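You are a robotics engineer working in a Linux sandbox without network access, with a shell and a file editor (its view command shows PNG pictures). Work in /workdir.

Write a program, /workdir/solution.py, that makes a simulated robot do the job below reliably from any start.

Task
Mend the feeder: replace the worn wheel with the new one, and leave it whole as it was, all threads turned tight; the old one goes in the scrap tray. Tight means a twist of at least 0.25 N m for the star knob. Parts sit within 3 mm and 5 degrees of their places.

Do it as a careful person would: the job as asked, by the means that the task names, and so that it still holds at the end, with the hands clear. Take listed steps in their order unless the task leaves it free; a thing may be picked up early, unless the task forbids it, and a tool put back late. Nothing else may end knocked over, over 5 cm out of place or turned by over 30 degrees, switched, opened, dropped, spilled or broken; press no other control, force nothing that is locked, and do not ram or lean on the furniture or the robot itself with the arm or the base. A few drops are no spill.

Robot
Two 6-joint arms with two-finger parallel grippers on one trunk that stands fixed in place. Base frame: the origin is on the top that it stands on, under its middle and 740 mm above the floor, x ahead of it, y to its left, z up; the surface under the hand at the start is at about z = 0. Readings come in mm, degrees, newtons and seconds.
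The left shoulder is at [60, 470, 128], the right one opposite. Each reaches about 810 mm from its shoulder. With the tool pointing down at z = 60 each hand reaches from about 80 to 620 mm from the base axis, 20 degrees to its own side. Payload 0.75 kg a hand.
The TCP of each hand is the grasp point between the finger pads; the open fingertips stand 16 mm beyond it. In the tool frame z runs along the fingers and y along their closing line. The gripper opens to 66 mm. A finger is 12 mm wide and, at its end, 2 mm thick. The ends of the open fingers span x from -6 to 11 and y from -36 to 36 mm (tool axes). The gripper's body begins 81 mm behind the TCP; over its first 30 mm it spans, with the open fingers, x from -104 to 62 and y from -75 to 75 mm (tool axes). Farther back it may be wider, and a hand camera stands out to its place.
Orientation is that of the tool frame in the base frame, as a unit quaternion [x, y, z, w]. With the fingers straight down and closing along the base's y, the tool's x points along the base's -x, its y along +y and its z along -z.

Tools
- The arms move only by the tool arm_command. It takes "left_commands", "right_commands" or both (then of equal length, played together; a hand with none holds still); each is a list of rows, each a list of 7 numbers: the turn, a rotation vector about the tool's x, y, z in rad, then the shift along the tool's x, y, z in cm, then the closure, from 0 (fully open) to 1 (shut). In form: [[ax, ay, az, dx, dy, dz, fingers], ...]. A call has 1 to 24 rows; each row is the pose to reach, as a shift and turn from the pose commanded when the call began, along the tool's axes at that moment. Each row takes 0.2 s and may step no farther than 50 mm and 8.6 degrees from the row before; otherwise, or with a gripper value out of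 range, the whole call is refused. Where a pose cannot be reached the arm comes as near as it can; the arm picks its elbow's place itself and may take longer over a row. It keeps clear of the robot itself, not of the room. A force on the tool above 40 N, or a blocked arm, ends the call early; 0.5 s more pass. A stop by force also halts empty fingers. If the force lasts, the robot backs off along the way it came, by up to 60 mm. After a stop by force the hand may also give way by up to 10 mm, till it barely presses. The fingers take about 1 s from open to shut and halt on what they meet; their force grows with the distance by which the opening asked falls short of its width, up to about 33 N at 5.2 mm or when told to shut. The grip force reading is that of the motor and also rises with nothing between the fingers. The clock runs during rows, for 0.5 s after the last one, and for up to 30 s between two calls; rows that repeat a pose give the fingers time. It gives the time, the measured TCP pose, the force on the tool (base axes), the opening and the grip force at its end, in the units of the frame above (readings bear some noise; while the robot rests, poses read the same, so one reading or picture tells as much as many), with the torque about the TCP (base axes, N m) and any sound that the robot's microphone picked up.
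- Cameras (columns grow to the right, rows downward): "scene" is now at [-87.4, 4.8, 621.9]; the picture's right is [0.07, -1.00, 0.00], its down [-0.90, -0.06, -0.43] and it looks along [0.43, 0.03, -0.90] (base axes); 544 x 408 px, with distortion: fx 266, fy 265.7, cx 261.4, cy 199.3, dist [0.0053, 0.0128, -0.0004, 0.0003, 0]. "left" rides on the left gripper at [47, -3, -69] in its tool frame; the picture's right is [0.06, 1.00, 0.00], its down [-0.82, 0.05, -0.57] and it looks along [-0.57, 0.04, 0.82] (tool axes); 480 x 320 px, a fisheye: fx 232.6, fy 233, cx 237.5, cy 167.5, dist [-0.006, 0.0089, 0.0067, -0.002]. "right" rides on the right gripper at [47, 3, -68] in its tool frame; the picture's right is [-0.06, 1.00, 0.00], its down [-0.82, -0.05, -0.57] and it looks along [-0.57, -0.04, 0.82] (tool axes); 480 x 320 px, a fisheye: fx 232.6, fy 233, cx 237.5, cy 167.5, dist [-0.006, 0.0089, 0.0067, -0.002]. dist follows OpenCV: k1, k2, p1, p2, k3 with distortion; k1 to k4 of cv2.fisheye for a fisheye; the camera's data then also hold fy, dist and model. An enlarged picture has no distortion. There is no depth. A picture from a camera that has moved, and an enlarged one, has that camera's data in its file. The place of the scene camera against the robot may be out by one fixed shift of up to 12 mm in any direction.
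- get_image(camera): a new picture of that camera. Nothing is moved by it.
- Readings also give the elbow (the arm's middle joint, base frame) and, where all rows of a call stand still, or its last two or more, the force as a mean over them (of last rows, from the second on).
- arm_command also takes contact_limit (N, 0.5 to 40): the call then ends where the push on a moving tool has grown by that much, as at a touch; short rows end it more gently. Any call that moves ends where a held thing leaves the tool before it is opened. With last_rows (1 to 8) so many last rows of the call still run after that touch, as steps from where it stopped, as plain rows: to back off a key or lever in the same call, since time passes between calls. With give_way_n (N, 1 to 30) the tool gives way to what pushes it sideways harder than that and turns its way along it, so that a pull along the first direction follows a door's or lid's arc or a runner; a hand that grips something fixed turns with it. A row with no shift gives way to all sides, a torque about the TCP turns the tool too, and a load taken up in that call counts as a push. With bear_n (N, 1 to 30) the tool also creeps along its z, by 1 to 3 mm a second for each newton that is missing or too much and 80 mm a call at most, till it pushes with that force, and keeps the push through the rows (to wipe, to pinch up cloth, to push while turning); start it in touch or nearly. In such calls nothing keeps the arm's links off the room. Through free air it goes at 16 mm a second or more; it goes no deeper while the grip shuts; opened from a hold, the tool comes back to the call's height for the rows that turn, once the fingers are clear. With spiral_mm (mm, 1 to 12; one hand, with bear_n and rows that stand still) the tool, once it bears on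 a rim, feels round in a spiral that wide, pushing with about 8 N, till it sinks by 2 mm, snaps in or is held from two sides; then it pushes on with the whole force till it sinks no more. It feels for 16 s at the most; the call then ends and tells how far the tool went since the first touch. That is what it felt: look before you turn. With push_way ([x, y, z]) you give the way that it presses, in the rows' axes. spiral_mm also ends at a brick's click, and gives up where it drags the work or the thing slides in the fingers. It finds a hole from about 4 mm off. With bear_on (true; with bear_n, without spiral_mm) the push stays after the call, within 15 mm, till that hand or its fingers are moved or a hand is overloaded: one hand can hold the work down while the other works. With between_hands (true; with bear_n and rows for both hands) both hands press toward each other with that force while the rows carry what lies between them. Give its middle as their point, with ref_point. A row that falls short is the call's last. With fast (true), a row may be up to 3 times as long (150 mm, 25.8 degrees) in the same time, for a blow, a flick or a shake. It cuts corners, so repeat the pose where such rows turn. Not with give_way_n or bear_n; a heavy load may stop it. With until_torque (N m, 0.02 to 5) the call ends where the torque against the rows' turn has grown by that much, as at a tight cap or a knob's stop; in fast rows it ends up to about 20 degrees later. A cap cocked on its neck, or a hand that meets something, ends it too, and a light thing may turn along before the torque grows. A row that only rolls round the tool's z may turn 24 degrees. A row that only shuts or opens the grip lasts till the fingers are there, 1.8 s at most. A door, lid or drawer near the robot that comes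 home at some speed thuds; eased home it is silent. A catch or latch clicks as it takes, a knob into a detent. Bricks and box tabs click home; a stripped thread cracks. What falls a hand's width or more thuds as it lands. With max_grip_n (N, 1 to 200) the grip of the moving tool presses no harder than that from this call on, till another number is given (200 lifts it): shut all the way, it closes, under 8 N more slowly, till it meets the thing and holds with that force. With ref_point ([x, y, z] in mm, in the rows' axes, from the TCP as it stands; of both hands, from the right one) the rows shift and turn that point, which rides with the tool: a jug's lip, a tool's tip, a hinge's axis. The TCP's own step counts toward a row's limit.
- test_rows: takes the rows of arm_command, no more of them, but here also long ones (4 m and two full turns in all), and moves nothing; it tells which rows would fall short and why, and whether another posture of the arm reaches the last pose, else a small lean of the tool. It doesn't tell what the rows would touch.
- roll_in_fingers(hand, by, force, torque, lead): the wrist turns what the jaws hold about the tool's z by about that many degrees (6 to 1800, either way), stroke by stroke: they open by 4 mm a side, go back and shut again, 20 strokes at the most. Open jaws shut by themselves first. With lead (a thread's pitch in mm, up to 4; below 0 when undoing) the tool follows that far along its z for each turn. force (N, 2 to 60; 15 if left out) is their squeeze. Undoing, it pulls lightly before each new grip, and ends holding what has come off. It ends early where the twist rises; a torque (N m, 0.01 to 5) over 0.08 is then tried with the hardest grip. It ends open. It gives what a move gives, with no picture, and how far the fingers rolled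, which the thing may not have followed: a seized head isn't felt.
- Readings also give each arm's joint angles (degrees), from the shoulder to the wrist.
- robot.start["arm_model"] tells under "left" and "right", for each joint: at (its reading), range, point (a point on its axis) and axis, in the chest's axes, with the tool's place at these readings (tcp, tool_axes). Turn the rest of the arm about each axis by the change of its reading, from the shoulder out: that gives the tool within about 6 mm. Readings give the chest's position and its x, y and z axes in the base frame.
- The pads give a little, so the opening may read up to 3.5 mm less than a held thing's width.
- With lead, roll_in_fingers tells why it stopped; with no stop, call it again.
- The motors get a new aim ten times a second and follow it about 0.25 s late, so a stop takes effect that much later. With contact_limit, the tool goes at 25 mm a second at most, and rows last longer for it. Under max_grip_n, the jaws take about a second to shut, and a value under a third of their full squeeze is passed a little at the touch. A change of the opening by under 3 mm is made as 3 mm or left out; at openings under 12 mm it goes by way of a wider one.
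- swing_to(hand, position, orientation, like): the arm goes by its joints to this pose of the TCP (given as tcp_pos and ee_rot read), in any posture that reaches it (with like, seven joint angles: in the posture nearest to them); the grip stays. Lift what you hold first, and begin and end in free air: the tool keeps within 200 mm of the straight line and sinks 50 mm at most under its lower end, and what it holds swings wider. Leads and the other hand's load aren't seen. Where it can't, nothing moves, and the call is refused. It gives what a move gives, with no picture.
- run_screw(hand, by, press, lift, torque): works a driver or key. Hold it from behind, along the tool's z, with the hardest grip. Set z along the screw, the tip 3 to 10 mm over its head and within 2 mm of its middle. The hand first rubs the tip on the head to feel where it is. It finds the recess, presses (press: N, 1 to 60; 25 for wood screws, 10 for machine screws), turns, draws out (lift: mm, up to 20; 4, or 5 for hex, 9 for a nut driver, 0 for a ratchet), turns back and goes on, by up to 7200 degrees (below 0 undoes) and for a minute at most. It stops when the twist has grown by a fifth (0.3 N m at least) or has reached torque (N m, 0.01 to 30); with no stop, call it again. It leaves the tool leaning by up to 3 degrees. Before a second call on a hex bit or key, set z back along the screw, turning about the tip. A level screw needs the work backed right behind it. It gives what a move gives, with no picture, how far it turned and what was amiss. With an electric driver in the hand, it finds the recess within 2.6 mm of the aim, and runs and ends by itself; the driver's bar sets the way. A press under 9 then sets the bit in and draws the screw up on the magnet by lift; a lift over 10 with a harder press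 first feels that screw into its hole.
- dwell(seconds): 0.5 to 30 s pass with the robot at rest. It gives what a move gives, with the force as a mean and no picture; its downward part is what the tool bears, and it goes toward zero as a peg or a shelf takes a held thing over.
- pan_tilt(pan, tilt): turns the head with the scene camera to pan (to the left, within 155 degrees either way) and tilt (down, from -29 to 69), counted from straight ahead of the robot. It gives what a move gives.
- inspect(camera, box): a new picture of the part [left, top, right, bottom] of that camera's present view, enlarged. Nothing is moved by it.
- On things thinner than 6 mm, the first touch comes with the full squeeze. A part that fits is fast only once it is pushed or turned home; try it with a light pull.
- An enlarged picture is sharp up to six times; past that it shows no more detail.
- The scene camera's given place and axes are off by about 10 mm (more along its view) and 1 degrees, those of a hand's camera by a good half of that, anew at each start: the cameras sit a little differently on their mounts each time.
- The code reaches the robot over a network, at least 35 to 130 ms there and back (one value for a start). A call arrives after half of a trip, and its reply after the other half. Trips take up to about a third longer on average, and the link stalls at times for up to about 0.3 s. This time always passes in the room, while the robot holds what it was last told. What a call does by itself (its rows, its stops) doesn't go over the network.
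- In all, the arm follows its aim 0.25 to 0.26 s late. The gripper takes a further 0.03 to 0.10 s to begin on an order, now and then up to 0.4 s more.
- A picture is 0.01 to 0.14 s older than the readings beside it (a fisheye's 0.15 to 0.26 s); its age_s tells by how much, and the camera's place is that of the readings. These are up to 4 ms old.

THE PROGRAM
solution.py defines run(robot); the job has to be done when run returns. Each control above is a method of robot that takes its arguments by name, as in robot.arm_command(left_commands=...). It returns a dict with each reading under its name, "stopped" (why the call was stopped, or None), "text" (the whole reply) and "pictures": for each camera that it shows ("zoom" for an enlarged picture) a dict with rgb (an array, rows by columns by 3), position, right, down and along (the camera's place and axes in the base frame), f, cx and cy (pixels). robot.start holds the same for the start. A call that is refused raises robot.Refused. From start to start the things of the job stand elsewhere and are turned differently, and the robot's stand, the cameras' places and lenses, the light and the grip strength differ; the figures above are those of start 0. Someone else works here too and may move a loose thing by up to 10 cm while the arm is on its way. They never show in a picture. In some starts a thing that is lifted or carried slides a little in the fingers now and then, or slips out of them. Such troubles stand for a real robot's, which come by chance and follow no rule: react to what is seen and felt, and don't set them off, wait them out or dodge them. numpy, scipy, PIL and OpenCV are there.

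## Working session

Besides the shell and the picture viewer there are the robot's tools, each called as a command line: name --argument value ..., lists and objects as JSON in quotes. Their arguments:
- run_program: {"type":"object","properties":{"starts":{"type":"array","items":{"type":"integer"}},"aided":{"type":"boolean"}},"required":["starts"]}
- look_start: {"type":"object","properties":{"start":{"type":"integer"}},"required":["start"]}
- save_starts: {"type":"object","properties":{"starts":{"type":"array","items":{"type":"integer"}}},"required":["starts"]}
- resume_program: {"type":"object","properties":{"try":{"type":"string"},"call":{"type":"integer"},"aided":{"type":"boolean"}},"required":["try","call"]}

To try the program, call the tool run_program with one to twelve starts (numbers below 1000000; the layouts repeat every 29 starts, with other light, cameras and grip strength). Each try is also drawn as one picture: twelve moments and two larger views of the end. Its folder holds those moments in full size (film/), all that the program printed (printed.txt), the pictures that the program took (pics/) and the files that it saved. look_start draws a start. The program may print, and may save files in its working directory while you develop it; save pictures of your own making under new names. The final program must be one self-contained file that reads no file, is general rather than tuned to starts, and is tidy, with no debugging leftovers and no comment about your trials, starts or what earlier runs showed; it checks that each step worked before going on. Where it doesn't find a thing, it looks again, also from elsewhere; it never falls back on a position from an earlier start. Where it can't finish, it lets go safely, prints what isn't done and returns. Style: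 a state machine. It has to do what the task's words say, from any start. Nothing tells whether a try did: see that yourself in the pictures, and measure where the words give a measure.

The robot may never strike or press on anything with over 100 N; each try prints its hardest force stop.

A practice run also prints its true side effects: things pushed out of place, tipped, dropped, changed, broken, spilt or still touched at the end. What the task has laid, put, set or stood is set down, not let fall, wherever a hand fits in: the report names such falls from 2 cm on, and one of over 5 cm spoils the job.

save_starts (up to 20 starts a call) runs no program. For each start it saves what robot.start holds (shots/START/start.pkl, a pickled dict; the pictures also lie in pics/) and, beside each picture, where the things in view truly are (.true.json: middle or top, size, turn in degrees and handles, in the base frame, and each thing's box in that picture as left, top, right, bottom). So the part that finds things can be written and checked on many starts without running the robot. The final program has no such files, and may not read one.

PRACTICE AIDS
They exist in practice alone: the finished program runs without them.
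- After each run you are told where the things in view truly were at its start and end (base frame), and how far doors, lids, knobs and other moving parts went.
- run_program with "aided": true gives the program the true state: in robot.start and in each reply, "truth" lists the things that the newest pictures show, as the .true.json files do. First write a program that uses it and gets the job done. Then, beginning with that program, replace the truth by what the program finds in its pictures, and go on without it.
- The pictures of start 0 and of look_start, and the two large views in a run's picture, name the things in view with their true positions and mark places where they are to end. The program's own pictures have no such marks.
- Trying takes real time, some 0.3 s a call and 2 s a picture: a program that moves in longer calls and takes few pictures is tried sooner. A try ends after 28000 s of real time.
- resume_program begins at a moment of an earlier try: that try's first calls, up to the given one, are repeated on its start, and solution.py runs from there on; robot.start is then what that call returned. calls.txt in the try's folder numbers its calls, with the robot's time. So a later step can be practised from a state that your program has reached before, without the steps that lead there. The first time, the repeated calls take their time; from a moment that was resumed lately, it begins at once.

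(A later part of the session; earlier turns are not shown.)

```bash
cd /workdir; cat src/a_geometry.py src/b_vision.py
```

```text
"""Mend the strap feeder: knob off, bridge plate off, worn wheel to the tray, new wheel on, plate on, knob tight.

The scene camera gives a map of the bench. The hand cameras fit outline models to the feeder and the parts, and
these fits correct the arms' readings, so that each part is set by sight and then lowered by feel.
Lengths are in mm, angles in degrees unless said otherwise, poses are 4 x 4 matrices.
"""

from collections import Counter
from enum import Enum

import cv2
import numpy as np
from scipy.optimize import least_squares
from scipy.spatial import ConvexHull
from scipy.spatial.transform import Rotation

inv = np.linalg.inv
norm = np.linalg.norm
UP = np.array([0.0, 0.0, 1.0])
SAME = np.eye(4)


class Trouble(Exception):
    """A step did not work as it should."""


# ---------------------------------------------------------------- poses

def rot(vector):
    return Rotation.from_rotvec(vector).as_matrix()


def rotvec(matrix):
    return Rotation.from_matrix(matrix).as_rotvec()


def pose(position=(0, 0, 0), rotation=np.eye(3)):
    T = np.eye(4)
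    T[:3, :3], T[:3, 3] = rotation, position
    return T


def flat(x=0.0, y=0.0, z=0.0, yaw=0.0):
    """An upright pose."""
    c, s = np.cos(np.radians(yaw)), np.sin(np.radians(yaw))
    return np.array([[c, -s, 0, x], [s, c, 0, y], [0, 0, 1, z], [0, 0, 0, 1]])


def downward(x, y, z, yaw):
    """A tool pose with the fingers down and the camera's side towards yaw."""
    return flat(x, y, z, yaw) @ np.diag([1.0, -1.0, -1.0, 1.0])


def raised(T, height):
    return flat(z=height) @ T


def yaw_of(T):
    return np.degrees(np.arctan2(T[..., 1, 0], T[..., 0, 0]))


def tilt_of(T):
    """How far the pose's z leans from straight up."""
    return np.degrees(np.arccos(np.clip(T[..., 2, 2], -1, 1)))


def levelled(T, z=0.0):
    return flat(T[0, 3], T[1, 3], z, yaw_of(T))


def apart(A, B):
    """The level distance between poses."""
    return norm(A[..., :2, 3] - B[..., :2, 3], axis=-1)


def wrap(degrees, period=360.0):
    return (degrees + period / 2) % period - period / 2


def carry(T, points):
    """Points of a frame, in the outer frame; for one pose or an array of them."""
    return np.asarray(points, float) @ np.swapaxes(T[..., :3, :3], -1, -2) + T[..., None, :3, 3]


def gap(A, B):
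    """The shift and the turn (rad) from pose A to pose B, along the outer axes."""
    return np.r_[B[:3, 3] - A[:3, 3], rotvec(B[:3, :3] @ A[:3, :3].T)]


def nudged(T, step):
    """The inverse of gap."""
    return pose(T[:3, 3] + step[:3], rot(step[3:]) @ T[:3, :3])


def unit(vectors):
    return vectors / np.maximum(norm(vectors, axis=-1, keepdims=True), 1e-9)


def spread(mm, degrees):
    """A covariance of a pose, from standard deviations (one or three of each)."""
    return np.diag(np.r_[np.ones(3) * mm, np.ones(3) * np.radians(degrees)] ** 2)


def turned(covariance, T):
    """A pose's covariance along the axes of T, from that along the outer axes."""
    turn = np.kron(np.eye(2), T[:3, :3].T)
    return turn @ covariance @ turn.T


def excess(value, free, scale):
    """A cost that is nil up to free and one at scale beyond it."""
    return (np.maximum(value - free, 0) / scale) ** 2


def cheapest(costs):
    return np.unravel_index(np.argmin(costs), np.shape(costs))

# ---------------------------------------------------------------- fitting outlines to pictures

# An edge is known by the colour channel (weights on log R, G, B) that falls from its inside outward.
# The last kinds allow two channels: bare metal mirrors the room, and brown may lie on green or on red.
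GREEN, BRIGHT, DARK, RED, WARM, YELLOW, COOL, METAL, GREY, BROWN = range(10)
CHANNELS = np.array([[-1, 1, 0], [0.3, 0.15, 0.15], [-0.2, -0.2, -0.2], [0.6, -0.6, 0],
                     [0.5, 0, -0.5], [0, 0.6, -0.6], [-1.5, 0, 1.5]], np.float32)
CHANNELS = CHANNELS[[(kind, kind) for kind in range(METAL)] + [(BRIGHT, COOL), (DARK, COOL), (WARM, YELLOW)]]


class Shot:
    """An enlarged (pinhole) picture."""

    def __init__(self, picture):
        self.rgb = cv2.GaussianBlur(picture["rgb"].astype(np.float32), (0, 0), 0.8)
        self.log = np.log(self.rgb + 14)
        self.f = picture["f"]
        self.centre = np.array([picture["cx"], picture["cy"]])
        self.size = np.array(self.rgb.shape[1::-1])

    def project(self, points):
        return points[..., :2] / np.maximum(points[..., 2:], 1.0) * self.f + self.centre


def sample(image, pixels):
    pixels = pixels.astype(np.float32)
    return cv2.remap(image, pixels[..., 0], pixels[..., 1], cv2.INTER_LINEAR, borderMode=cv2.BORDER_REPLICATE)


def contrast(steps, kinds):
    """How well steps in log colour (a row of them for each outline point) suit the points' kinds of edge."""
    return np.einsum("nmc,nkc->nmk", steps, CHANNELS[kinds]).max(2)


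def edge_points(points, along, outward, kind, weight=1.0):
    """Rows of an outline: point (3), direction (3), a direction to the outside (3), kind, weight."""
    rows = np.empty((len(points), 11))
    rows[:, :3], rows[:, 3:6], rows[:, 6:9], rows[:, 9], rows[:, 10] = points, along, outward, kind, weight
    return rows


def line(a, b, outward, kind, step=3.0, weight=1.0, trim=0.8):
    a, b = np.array(a, float), np.array(b, float)
    length = norm(b - a)
    s = np.linspace(trim, length - trim, max(2, int(length / step)))[:, None]
    return edge_points(a + unit(b - a) * s, unit(b - a), outward, kind, weight)


def polygon(corners, z, kind, step=3.0, weight=1.0, trim=0.8):
    """The outline of a level polygon with its corners given anticlockwise."""
    corners = np.c_[corners, np.full(len(corners), z)]
    return np.vstack([line(a, b, unit(np.cross(b - a, UP)), kind, step, weight, trim)
                      for a, b in zip(corners, np.roll(corners, -1, 0))])


def loop(points, z, kind, weight=1.0):
    """The outline of a smooth level curve with its points given anticlockwise."""
    points = np.c_[points, np.full(len(points), z)]
    along = unit(np.roll(points, -1, 0) - np.roll(points, 1, 0))
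    return edge_points(points, along, np.cross(along, UP), kind, weight)


def circle(radius, x=0.0, y=0.0, count=32, start=0.0):
    angles = np.radians(start) + np.arange(count) * 2 * np.pi / count
    return np.c_[x + radius * np.cos(angles), y + radius * np.sin(angles)]


def rectangle(half_x, half_y, x=0.0, y=0.0):
    return np.array([[1, 1], [-1, 1], [-1, -1], [1, -1]]) * [half_x, half_y] + [x, y]


def facing(rows, eye):
    """How squarely the wall at each outline point faces the eye (a cosine)."""
    return np.sum(rows[:, 6:9] * unit(eye - rows[:, :3]), 1)


def walled(points, z0, z1, eye, kind, foot_weight=0.5):
    """The silhouette of a prism with a smooth section."""
    top, foot = loop(points, z1, kind), loop(points, z0, kind, foot_weight)
    seen = facing(top, eye)
    rows = [top[(seen < 0) == (eye[2] > z1)], foot[((seen < 0) == (eye[2] < z0)) & (np.abs(seen) > 0.05)]]
    for i in np.flatnonzero(seen * np.roll(seen, -1) < 0):
        j = (i + 1) % len(points)
        p = points[i] + (points[j] - points[i]) * seen[i] / (seen[i] - seen[j])
        rows.append(line((*p, z0), (*p, z1), top[i, 6:9], kind, trim=2.0))
    return np.vstack(rows)


def on_faces(marks, z0, z1, eye):
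    """Level marks, put on whichever of a body's two level faces is plainly in view."""
    rows = [marks + np.eye(11)[2] * z for z, side in ((z0, -1), (z1, 1)) if side * unit(eye - z * UP)[2] > 0.25]
    return rows[0] if rows else marks[:0]


def rounded_box(low, high, radius, eye, kind, step=4.0, foot_weight=0.3):
    """The silhouette of a box with rounded edges."""
    low, high = np.array(low, float) + radius, np.array(high, float) - radius
    rows = []
    for axis in range(3):
        across = [k for k in range(3) if k != axis]
        for signs in ((1, 1), (1, -1), (-1, 1), (-1, -1)):
            a = low.copy()
            a[across] = np.where(np.array(signs) > 0, high[across], low[across])
            view = (eye - a)[across]
            for side in (1, -1):
                angle = np.arctan2(view[1], view[0]) + side * np.arccos(min(1.0, radius / norm(view)))
                out = np.zeros(3)
                out[across] = np.cos(angle), np.sin(angle)
                if np.all(out[across] * signs >= 0):
                    b = a.copy()
                    b[axis] = high[axis]
                    weight = foot_weight if axis < 2 and signs[1] < 0 else 1.0
                    rows.append(line(a + radius * out, b + radius * out, out, kind, step, weight))
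    return np.vstack(rows)


def corners_of(block):
    """The corners of an upright prism, given as its section and its lower and upper height."""
    section, low, high = block
    return np.vstack([np.c_[section, np.full(len(section), z)] for z in (low, high)])


def solid(points):
    """A convex body, as the planes that bound it."""
    return np.unique(np.round(ConvexHull(points).equations, 6), axis=0)


def prism(*block):
    return solid(corners_of(block))


def placed(solids, T, margin=0.0):
    return [planes @ inv(T) - [0, 0, 0, margin] for planes in solids]


def hidden(points, solids):
    """Which points a body hides from the origin."""
    hit = np.zeros(len(points), bool)
    for planes in solids:
        slope = points @ planes[:, :3].T
        t = -planes[:, 3] / np.where(np.abs(slope) < 1e-9, 1e-9, slope)
        enter = np.where(slope < 0, t, 0).max(1)
        hit |= enter < np.where(slope >= 0, t, 1).min(1).clip(max=1)
    return hit


def visible_outline(model, T, shot, blockers):
    """The model's outline at pose T (camera frame): points, pixels, outward pixel normals, kinds, weights."""
    rows = model.outline(inv(T)[:3, 3])
    points = carry(T, rows[:, :3])
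    pixels = shot.project(points)
    along = unit(shot.project(points + 0.1 * rows[:, 3:6] @ T[:3, :3].T) - pixels)
    normals = np.c_[along[:, 1], -along[:, 0]]
    side = np.sum(normals * (shot.project(points + 0.1 * rows[:, 6:9] @ T[:3, :3].T) - pixels), 1)
    normals *= np.sign(side)[:, None]
    keep = (points[:, 2] > 20) & np.all((pixels > 5) & (pixels < shot.size - 6), 1)
    beside = points + 1.2 * np.c_[normals, np.zeros(len(normals))]
    keep &= ~hidden(points, placed(model.solids, T, -0.4) + blockers) & ~hidden(beside, blockers)
    return points[keep], pixels[keep], normals[keep], rows[keep, 9].astype(int), rows[keep, 10]


def seek_edges(shot, pixels, normals, kinds, reach):
    """For each outline point: how far outward its edge lies in the picture (pixels), and how clear it is."""
    steps = np.arange(-np.ceil(reach) - 3, np.ceil(reach) + 3.1, 0.5)
    rays = pixels[:, None] + steps[None, :, None] * normals[:, None]
    sideways = normals[:, None, ::-1] * [1, -1]
    rgb = sum(sample(shot.rgb, rays + k * sideways) for k in (-1, 0, 1)) / 3
    fall = contrast(np.log((rgb[:, :-8] + 14) / (rgb[:, 8:] + 14)), kinds)[:, 1:-1]
    slope = norm(rgb[:, 2:] - rgb[:, :-2], axis=2)[:, 3:-3]
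    left, mid, right = slope[:, :-2], slope[:, 1:-1], slope[:, 2:]
    at = steps[5:-5]
    clear = np.clip(fall / 0.15, 0, 1) * np.clip(mid / 12, 0, 1) * (mid >= left) * (mid > right)
    best = np.argmax(clear * (mid + 1) ** 0.25 * np.exp(-0.5 * (at / reach) ** 2), 1)
    n = np.arange(len(pixels))
    left, mid, right = left[n, best], mid[n, best], right[n, best]
    finer = 0.25 * (right - left) / np.maximum(2 * mid - left - right, 1e-6)
    return at[best] + np.clip(finer, -0.25, 0.25), clear[n, best]


def best_shift(model, T, shot, blockers, mm):
    """Slide the model across the view by up to mm; returns the best score and the pose for it."""
    points, pixels, normals, kinds, _ = visible_outline(model, T, shot, blockers)
    if len(points) < 12:
        return 0.0, T
    every = max(1, len(points) // 150)
    points, normals, kinds = points[::every], normals[::every], kinds[::every]
    scale, sight = shot.f / np.median(points[:, 2]), unit(points.mean(0))
    step = max(1.5 / scale, mm / 16)
    grid = np.mgrid[-mm:mm + 1e-6:step, -mm:mm + 1e-6:step].reshape(2, -1).T
    across = unit(np.cross((0, 1, 0), sight))
    shifts = grid @ [across, np.cross(sight, across)]
    image = cv2.GaussianBlur(shot.log, (0, 0), step * scale * 0.6)
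    at, out = shot.project(points[:, None] + shifts), normals[:, None] * (1 + step * scale)
    fall = contrast(sample(image, at - out) - sample(image, at + out), kinds)
    score = np.clip(fall / 0.25, -0.5, 1).mean(0) * (1 - 0.1 * (norm(grid, axis=1) / mm) ** 2)
    return score.max(), nudged(T, np.r_[shifts[np.argmax(score)], 0, 0, 0])


class Fit:
    """A model's pose in the camera's frame, fitted to the edges in a picture."""

    def __init__(self, model, shot, start, guess, doubt, blockers, reach):
        self.model, self.shot, self.blockers = model, shot, blockers
        self.T, self.cov, self.share, self.count = start, doubt, 0.0, 0
        for mm in np.r_[np.geomspace(reach, 0.6, 6), 0.5, 0.5]:
            if not self.refine(guess, inv(doubt), mm):
                break

    @property
    def good(self):
        return self.share >= self.model.least_share and self.count >= self.model.least_count

    def refine(self, guess, prior, mm):
        """One step towards the edges within mm; keeps the share of the outline that lies on edges."""
        points, pixels, normals, kinds, weight = visible_outline(self.model, self.T, self.shot, self.blockers)
        if len(points) < 12:
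            self.share, self.count = 0.0, 0
            return False
        reach = np.clip(mm * self.shot.f / np.median(points[:, 2]), 2.0, 40.0)
        offset, clear = seek_edges(self.shot, pixels, normals, kinds, reach)
        pull = np.c_[normals, -np.sum(normals * points[:, :2], 1) / points[:, 2]] * self.shot.f / points[:, 2:]
        J, step, scale = np.c_[pull, np.cross(points - self.T[:3, 3], pull)], np.zeros(6), reach / 3
        for _ in range(5):
            w = weight * clear / (1 + ((offset - J @ step) / scale) ** 2) ** 2 / (2 * scale) ** 2
            self.cov = inv(J.T @ (J * w[:, None]) + prior)
            step = self.cov @ (J.T @ (w * offset) + prior @ gap(self.T, guess))
        self.T = nudged(self.T, step)
        met = (np.abs(offset - J @ step) < 1.4) & (clear > 0.25)
        self.share, self.count = np.average(met, weights=weight), int(met.sum())
        return True


def best_fit(model, shot, poses, doubt, blockers, search):
    """Fit a model that is expected at one of these poses, with this covariance (camera frame).

    It is turned about its own z and moved along the line of sight, in steps that shift its outline by some
    millimetres, and slid across the view by up to search mm. The likeliest of these guesses are refined.
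    """
    guesses = []
    for T in poses:
        sight, axis = unit(T[:3, 3]), T[:3, 2]
        turns = ladder(min(np.radians(model.period / 2), 2 * np.sqrt(axis @ doubt[3:, 3:] @ axis)), 5 / model.radius)
        depths = ladder(2 * np.sqrt(sight @ doubt[:3, :3] @ sight), 7 / model.radius * norm(T[:3, 3]))
        guesses += [nudged(T, np.r_[sight * mm, axis * angle]) for angle in turns for mm in depths]
    slid = [(*best_shift(model, guess, shot, blockers, search), guess) for guess in guesses]
    best = None
    for _, start, guess in sorted(slid, key=lambda s: -s[0])[:5 + len(poses) // 4]:
        fit = Fit(model, shot, start, guess, doubt, blockers, np.clip(search / 3, 2.0, 6.0))
        if best is None or fit.share * min(fit.count, 60) > best.share * min(best.count, 60):
            best = fit
        if best.good and best.share > 0.9:
            break
    return best


def ladder(limit, step):
    """Values a step apart, either side of nil, up to about a limit."""
    count = int(limit / step + 0.4)
    return step * np.arange(-count, count + 1)
```

```bash
cd /workdir; cat src/c_models.py src/d_cameras.py
```

```text
# ---------------------------------------------------------------- the things (origin under them)

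POST_X, SHAFT_X, IDLER_X, STUD_X = -74.0, -28.0, 19.0, 68.0
THREAD_LENGTH, THREAD_PITCH = 7.7, 1.25
FULL_OPENING = 66.0


def grasp(x, y, z, yaw, lean=0.0, ahead=3.0):
    """A tool pose with the middle of the pads, which lies ahead of the TCP, at a point."""
    return downward(x, y, z, yaw) @ pose(rotation=rot([0, np.radians(lean), 0])) @ flat(-ahead)


class Thing:
    """What is known of a thing's shape and looks.

    blocks: prisms that enclose it. solids: bodies that hide parts of its own outline. period: the turn after which
    it looks the same. twins: poses in which it looks nearly the same. patch, level and tint: the shape, height and
    colour of the patch by which it is first found. The colour is given by ranges for the logs of red over green,
    of green over blue and of the brightness, each against the table's.
    """

    period, twins, turns, least_share, least_count = 360, [SAME], [(0, 0, 0)], 0.7, 50

    def __init__(self):
        self.hull = [prism(*block) for block in self.blocks]
        self.bounds = np.vstack([corners_of(block) for block in self.blocks])
        turns = Rotation.from_euler("ZYX", self.turns, degrees=True).as_matrix()
        self.attitudes = np.array([pose(self.level * UP, turn) @ flat(z=-self.level) for turn in turns])
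        self.radius = norm(self.bounds[:, :2], axis=1).max()
        self.foot = polygon(self.blocks[0][0], 0, DARK, 15.0, trim=0.0)[:, :3]


class Feeder(Thing):
    """The base with its bolts, strap guides and pins; x points to the stud."""

    name, period, turns, least_count = "feeder", 180, [(0, 0, 0), (180, 0, 0)], 70
    blocks = ([(rectangle(100, 60), 0, 30), (circle(18.5, IDLER_X, count=12), 30, 58)]
              + [(rectangle(5.2, 8, 0, y), 30, 51) for y in (-48.5, 48.5)]
              + [(circle(8, x, count=8), 30, 59) for x in (POST_X, STUD_X)]
              + [(circle(4, x, count=8), 30, 70) for x in (POST_X, SHAFT_X, IDLER_X)]
              + [(circle(4, STUD_X, count=8), 59, 83)])
    patch, level, tint = rectangle(100, 60), 30, [(-9, -0.1), (-0.12, 9), (-2.4, 9)]
    guides = [rectangle(1.75, 8.05, x, y) for x in (-3.45, 3.45) for y in (-48.5, 48.5)]
    marks = np.vstack([polygon(circle(4.5, x, y, 6), 32.9, BRIGHT, 2.0, trim=1.3) for x, y in rectangle(88, 48)]
                      + [polygon(guide, 51.0, BRIGHT, 3.0, 0.5) for guide in guides]
                      + [loop(circle(2.8, x, count=12), 71.0, BRIGHT, 0.5) for x in (POST_X, SHAFT_X, IDLER_X)]
                      + [loop(circle(8.0, x, count=24), 59.1, BRIGHT) for x in (POST_X, STUD_X)]
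                      + [loop(circle(3.0, STUD_X, count=12), 83.1, BRIGHT),
                         loop(circle(14.05, SHAFT_X, count=24), 33.7, BRIGHT)])
    solids = ([prism(guide, 29, 51) for guide in guides]
              + [prism(circle(8, x, count=12), 29, 59) for x in (POST_X, STUD_X)]
              + [prism(circle(4.6, x, count=10), 57, 69.3) for x in (POST_X, SHAFT_X, IDLER_X)]
              + [prism(circle(4.6, STUD_X, count=10), 59, 81.5), prism(circle(18.5, IDLER_X, count=12), 29, 58),
                 prism(rectangle(6.6, 6.6, SHAFT_X), 34, 57)])

    def outline(self, eye):
        return np.vstack([rounded_box((-100, -60, 0.5), (100, 60, 29.7), 5.0, eye, GREEN), self.marks])


class Tray(Thing):
    name, period, least_share, least_count = "scrap tray", 180, 0.55, 30
    blocks = ([(rectangle(85, 70), 0, 0.1)] + [(rectangle(5, 70, x), 0, 40) for x in (-80, 80)]
              + [(rectangle(85, 5, 0, y), 0, 40) for y in (-65, 65)])
    patch, level, tint = rectangle(85, 70), 35, [(0.35, 9), (-9, 0.15), (-9, 9)]
    solids, floor = [], 4.0

    def outline(self, eye):
        return polygon(rectangle(85, 70), 40, RED, 3.0, trim=4.0)


class Part(Thing):
    """A thing that the hands move.

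    seat: its pose on the feeder. entry: how far above the seat it leaves the pins. width: between the pads.
    opening: of the fingers round it. grasps: tool poses in its frame.
    """

    travel = 0.0
    turns = [(0, 0, 0)] + [(yaw, 0, roll) for yaw in range(0, 360, 24) for roll in (30, 60, 90)]


class Knob(Part):
    name, period, least_share = "star knob", 72, 0.55
    blocks = [(circle(19.5, count=12), 0, 19.5)]
    patch, level, tint = circle(18), 16, [(0.2, 9), (-9, 0.15), (-9, 9)]
    solids = [prism(circle(14.5, count=10), 3, 19)]
    star = circle(1.0, count=80) * (16.87 + 1.95 * np.cos(np.arange(80) * np.pi / 8))[:, None]
    bush = np.vstack([loop(circle(5.94, count=24), 0, YELLOW), loop(circle(4.25, count=24), 0, DARK, 0.3)])
    twins = [SAME, pose((0, 0, 22.25), rot([np.pi, 0, 0]))]
    seat, entry, width, opening = flat(STUD_X, 0, 66.8), 16.5, 35.5, 50.0
    grasps = np.array([grasp(0, 0, 21, yaw, ahead=0.0) for yaw in range(0, 360, 72)])

    def outline(self, eye):
        return np.vstack([walled(self.star, 3.0, 19.25, eye, RED), on_faces(self.bush, 0.0, 19.25, eye)])


class Plate(Part):
    name, twins, least_share = "bridge plate", [SAME, flat(-4, 0, 0, 180)], 0.65
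    blocks = [(rectangle(86, 16, -2), 0, 7), (rectangle(12.5, 8, -4.5), 7, 25)]
    patch, level, tint = rectangle(86, 15), 7, [(-0.2, 0.02), (-9, -0.04), (-0.8, 9)]
    solids = [prism(*blocks[0]), prism(rectangle(11.5, 7, -4.5), 7, 24)]
    holes = np.vstack([loop(circle(4.62, x, count=16), 0, DARK) for x in (POST_X, SHAFT_X, IDLER_X, STUD_X)])
    turns = [(0, pitch, roll) for pitch in (0, 18, -18) for roll in (0, 40, -40, 75, -75, 110, -110, 145, -145, 180)]
    seat, entry, width, opening = flat(0, 0, 59.8), 23.5, 24.5, 35.0
    grasps = np.array([grasp(-4.5, 0, 27.5, yaw, lean) for yaw in (90, -90) for lean in (0, 10, -10)])

    def outline(self, eye):
        if unit(eye)[2] > 0.55:
            bar = polygon(rectangle(86, 16.05, -2), 7, METAL, 3.0)
        else:
            bar = rounded_box((-88, -16.05, 0), (84, 16.05, 7), 0.1, eye, GREY, 3.0, 1.0)
        handle = rounded_box((-16.85, -7.85, 0), (7.85, 7.85, 24.95), 3.0, eye, DARK, 1.5)
        return np.vstack([bar, on_faces(self.holes, 0, 7, eye), handle[handle[:, 2] > 9]])


class Wheel(Part):
    period = 90
    blocks = [(circle(26.5, count=16), 0, 24)]
    patch, level = circle(27), 18
    solids = [prism(circle(25.5, count=16), 1, 23)]
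    hub = np.vstack([loop(circle(14.57, count=40), 0, COOL), polygon(rectangle(6.35, 6.35), 0, DARK, 1.3)])
    seat, entry, width, opening = flat(SHAFT_X, 0, 33.7), 37.5, 51.5, FULL_OPENING
    grasps = np.array([grasp(0, 0, 21, yaw, lean) for yaw in range(0, 360, 15) for lean in (0, 12, -12)])

    def __init__(self, name, rim, tint):
        super().__init__()
        self.name, self.rim, self.tint = name, rim, tint

    def outline(self, eye):
        return np.vstack([walled(circle(26, count=72), 1.05, 22.95, eye, self.rim), on_faces(self.hub, 0, 24, eye)])


FEEDER, TRAY, KNOB, PLATE = Feeder(), Tray(), Knob(), Plate()
NEW_WHEEL = Wheel("new wheel", WARM, [(0.15, 9), (0.17, 9), (-1.2, 9)])
WORN_WHEEL = Wheel("worn wheel", BROWN, [(0.09, 0.5), (-0.04, 0.3), (-2.6, -0.3)])


class Fingers:
    """The two fingers at a given opening, in the tool's frame."""

    solids, radius, period, least_share, least_count = [], 60.0, 360, 0.85, 60

    def __init__(self, opening):
        self.half = opening / 2

    def outline(self, eye):
        rows = []
        for side in (1, -1):
            near, far = np.array([8.6, side * (self.half + 0.1), 16.0]), np.array([-1.5, side * self.half, 15.6])
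            rows += [line(near, near + (5.3, side * 16.1, -31), (1, 0, 0), DARK, 1.5),
                     line(near, far, (0, -side, 0), DARK, 0.7),
                     line(far, far + (-15.6, side * 4.5, -41), (0, -side, 0), DARK, 1.5)]
        return np.vstack(rows)

    def hull(self):
        finger = np.array([[8.6, 0, 16], [8.6, 1, 16], [-1.5, 0, 16], [-1.5, 1, 16], [19, 31, -44], [19, 4, -44],
                           [-24, 31, -44], [-24, 4, -44]])
        mount = np.array([[x, y, z] for x in (-30, 29) for y in (12, 90) for z in (-36, -62)])
        return [solid((body + (0, self.half, 0)) * (1, side, 1)) for body in (finger, mount) for side in (1, -1)]

    def skin(self):
        """Points on the outside of the fingers."""
        points = np.array([[-6, 2, 16], [11, 2, 16], [-12, 10, 0], [13, 10, 0], [-18, 20, -20], [16, 20, -20],
                           [-24, 31, -44], [19, 31, -44]]) + (0, self.half, 0)
        return np.vstack([points, points * (1, -1, 1)])


# Points on the outside of the gripper's body, its camera and the wrist, in the tool's frame.
HAND = np.array([[x, y, z] for z in (-81, -150) for x, y in
                 [(-104, -20), (-104, 20), (-70, -45), (-70, 45), (-35, -75), (-35, 75), (35, -75), (35, 75),
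                  (0, -75), (0, 75), (62, -25), (62, 25)]] + [[62, 0, -55]], float)


# ---------------------------------------------------------------- cameras

# The bench is mapped on a level grid.
CELL, GRID_CORNER, GRID_SHAPE = 4.0, np.array([-120.0, -680.0]), (210, 340)
GRID = np.indices(GRID_SHAPE).transpose(1, 2, 0) * CELL + GRID_CORNER


def paint(image, corners, value, corner=GRID_CORNER):
    """Fill the convex hull of level points on a grid."""
    cells = np.round((corners[:, :2] - corner)[:, ::-1] / CELL * 16).astype(np.int32)
    return cv2.fillConvexPoly(image, cv2.convexHull(cells), value, shift=4)


def disc(radius):
    return cv2.getStructuringElement(cv2.MORPH_ELLIPSE, (2 * round(radius / CELL) + 1,) * 2)


def depth_in(mask):
    """How far each cell lies inside a mask."""
    return np.minimum(cv2.distanceTransform(mask.astype(np.uint8), cv2.DIST_L2, 5), 250) * CELL


def camera_pose(picture):
    axes = np.column_stack([picture["right"], picture["down"], picture["along"]])
    return pose(picture["position"], Rotation.from_matrix(axes).as_matrix())


class Lens:
    """One of the robot's cameras."""

    def __init__(self, robot, name):
        picture = robot.start["pictures"][name]
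        self.robot, self.name = robot, name
        self.size = np.array(picture["rgb"].shape[1::-1])
        self.f = np.array([picture["f"], picture.get("fy", picture["f"])])
        self.centre = np.array([picture["cx"], picture["cy"]])
        self.fisheye = picture.get("model") == "fisheye"
        self.dist = np.array(picture.get("dist", np.zeros(4)), float)[:4 if self.fisheye else 2]

    def project(self, points):
        rays = points[..., :2] / np.maximum(points[..., 2:], 1.0)
        radius = np.maximum(norm(rays, axis=-1, keepdims=True), 1e-9)
        bent = np.arctan(radius) if self.fisheye else radius
        bent = bent * (1 + sum(k * bent ** (2 * n + 2) for n, k in enumerate(self.dist)))
        return rays * bent / radius * self.f + self.centre

    def picture(self):
        return self.robot.get_image(camera=self.name)["pictures"][self.name]

    def shoot(self, points, margin):
        """An enlarged picture round these points (camera frame), with a margin in mm."""
        depth = np.maximum(points[:, 2:], 20.0)
        rays = points[:, :2] / depth
        low = np.clip((rays - margin / depth).min(0), (-1.25, -1.7), (1.1, 0.75))
        high = np.clip((rays + margin / depth).max(0), low + 0.1, (1.25, 0.9))
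        box = self.fisheye_box(low, high) if self.fisheye else self.plain_box(low, high)
        return Shot(self.robot.inspect(camera=self.name, box=[int(b) for b in box])["pictures"]["zoom"])

    def plain_box(self, low, high):
        low, high = self.project(np.c_[[low, high], [1, 1]])
        size = self.size * np.clip(max((high - low) / self.size), 1 / 6, 1)
        corner = np.clip((low + high - size) / 2, 0, self.size - size)
        return np.r_[corner, corner + size]

    def fisheye_box(self, low, high):
        """The box whose straightened picture, which is square, holds these rays."""
        K = np.array([[self.f[0], 0, self.centre[0]], [0, self.f[1], self.centre[1]], [0, 0, 1]])
        middle, half = (low + high) / 2, max(high - low) / 2

        def misfit(box):
            pixels = np.array([[(u, v) for u in np.linspace(box[0], box[2], 5) for v in np.linspace(box[1], box[3], 5)]])
            rays = cv2.fisheye.undistortPoints(pixels, K, self.dist).reshape(-1, 2)
            a, b = rays.min(0), rays.max(0)
            return [*((a + b) / 2 - middle), (b - a)[0] / 2 - half, 0.02 * ((b - a)[1] - half)]

        bounds = np.r_[0, 0, 24, 12], np.r_[self.size - (24, 12), self.size]
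        centre = np.arctan(middle) * self.f + self.centre
        box = np.clip(np.r_[centre - 20, centre + 20], bounds[0] + 1, bounds[1] - 1)
        box = np.round(least_squares(misfit, box, bounds=bounds, max_nfev=30).x)
        return np.r_[box[:2], np.maximum(box[2:], box[:2] + (24, 12))]


class View:
    """A whole picture of the bench, laid out on the grid."""

    def __init__(self, lens, camera=None, blockers=()):
        picture = lens.picture()
        self.lens, self.blockers = lens, list(blockers)
        self.camera = camera_pose(picture) if camera is None else camera
        self.rgb = cv2.GaussianBlur(picture["rgb"].astype(np.float32), (0, 0), 0.7)
        log, seen = self.laid_out(0.0)
        middle = log[seen & (norm((GRID - (230, 0)) / (170, 380), axis=2) < 1)]
        middle = middle if len(middle) else log.reshape(-1, 3)
        self.table = np.median(middle[middle.sum(1) >= np.median(middle.sum(1))], 0)

    def laid_out(self, level):
        """The log colours that the picture gives the cells at a height, and which cells it shows."""
        pixels = self.lens.project(carry(inv(self.camera), np.dstack([GRID, np.full(GRID_SHAPE, level)])))
        pixels = pixels.clip(-1e4, 1e4)
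        return np.log(sample(self.rgb, pixels) + 8), np.all((pixels > 1) & (pixels < self.lens.size - 2), 2)

    def colours(self, level):
        log, seen = self.laid_out(level)
        r, g, b = np.moveaxis(log - self.table, 2, 0)
        return r - g, g - b, (r + g + b) / 3, seen

    def bare(self):
        """Which cells show the empty table."""
        red, yellow, light, seen = self.colours(0.0)
        warm, green = cv2.blur(red + yellow, (3, 3)), cv2.blur(yellow - red, (3, 3)) / 2
        even = np.hypot(*np.gradient(light)) < 0.045
        bare = (seen & even & (np.abs(warm - 0.04) < 0.12) & (np.abs(green) < 0.05) & (light > -1.0)).astype(np.uint8)
        return cv2.morphologyEx(cv2.morphologyEx(bare, cv2.MORPH_CLOSE, disc(4)), cv2.MORPH_OPEN, disc(20)) > 0

    def patches(self, thing, count=6):
        """Poses in the arms' reach at which the picture shows a patch like the thing's, the likeliest first."""
        *colours, seen = self.colours(thing.level)
        mask = np.float32(np.all([seen] + [(c > low) & (c < high) for c, (low, high) in zip(colours, thing.tint)], 0))
        half = int(norm(thing.patch, axis=1).max() / CELL) + 6
        yaws = range(0, 180, 6) if thing.period >= 180 else [0]
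        scores = []
        for yaw in yaws:
            corners = thing.patch @ flat(yaw=yaw)[:2, :2].T
            inside = paint(np.zeros((2 * half + 1,) * 2, np.float32), corners, 1.0, -half * CELL)
            rim = cv2.dilate(inside, disc(14)) - cv2.dilate(inside, disc(4))
            scores.append(cv2.filter2D(mask, -1, inside / inside.sum() - rim / rim.sum(), borderType=cv2.BORDER_CONSTANT))
        near = (depth_in(~self.bare()) < thing.radius + 70) / (1 + excess(GRID[..., 0], 420, 140))
        score, turn = np.max(scores, 0) * near, np.argmax(scores, 0)
        found = []
        while len(found) < count and score.max() > 0.2:
            cell = np.unravel_index(np.argmax(score), GRID_SHAPE)
            found.append(flat(*GRID[cell], 0, yaws[turn[cell]]))
            score[norm(GRID - GRID[cell], axis=2) < (half - 2) * CELL] = 0
        return found

    def silhouette(self, thing, T):
        """Where the picture shows a thing against the table."""
        eye, points = self.camera[:3, 3], carry(T, thing.bounds)
        return eye + (points - eye) * eye[2] / (eye[2] - points[:, 2:])
```

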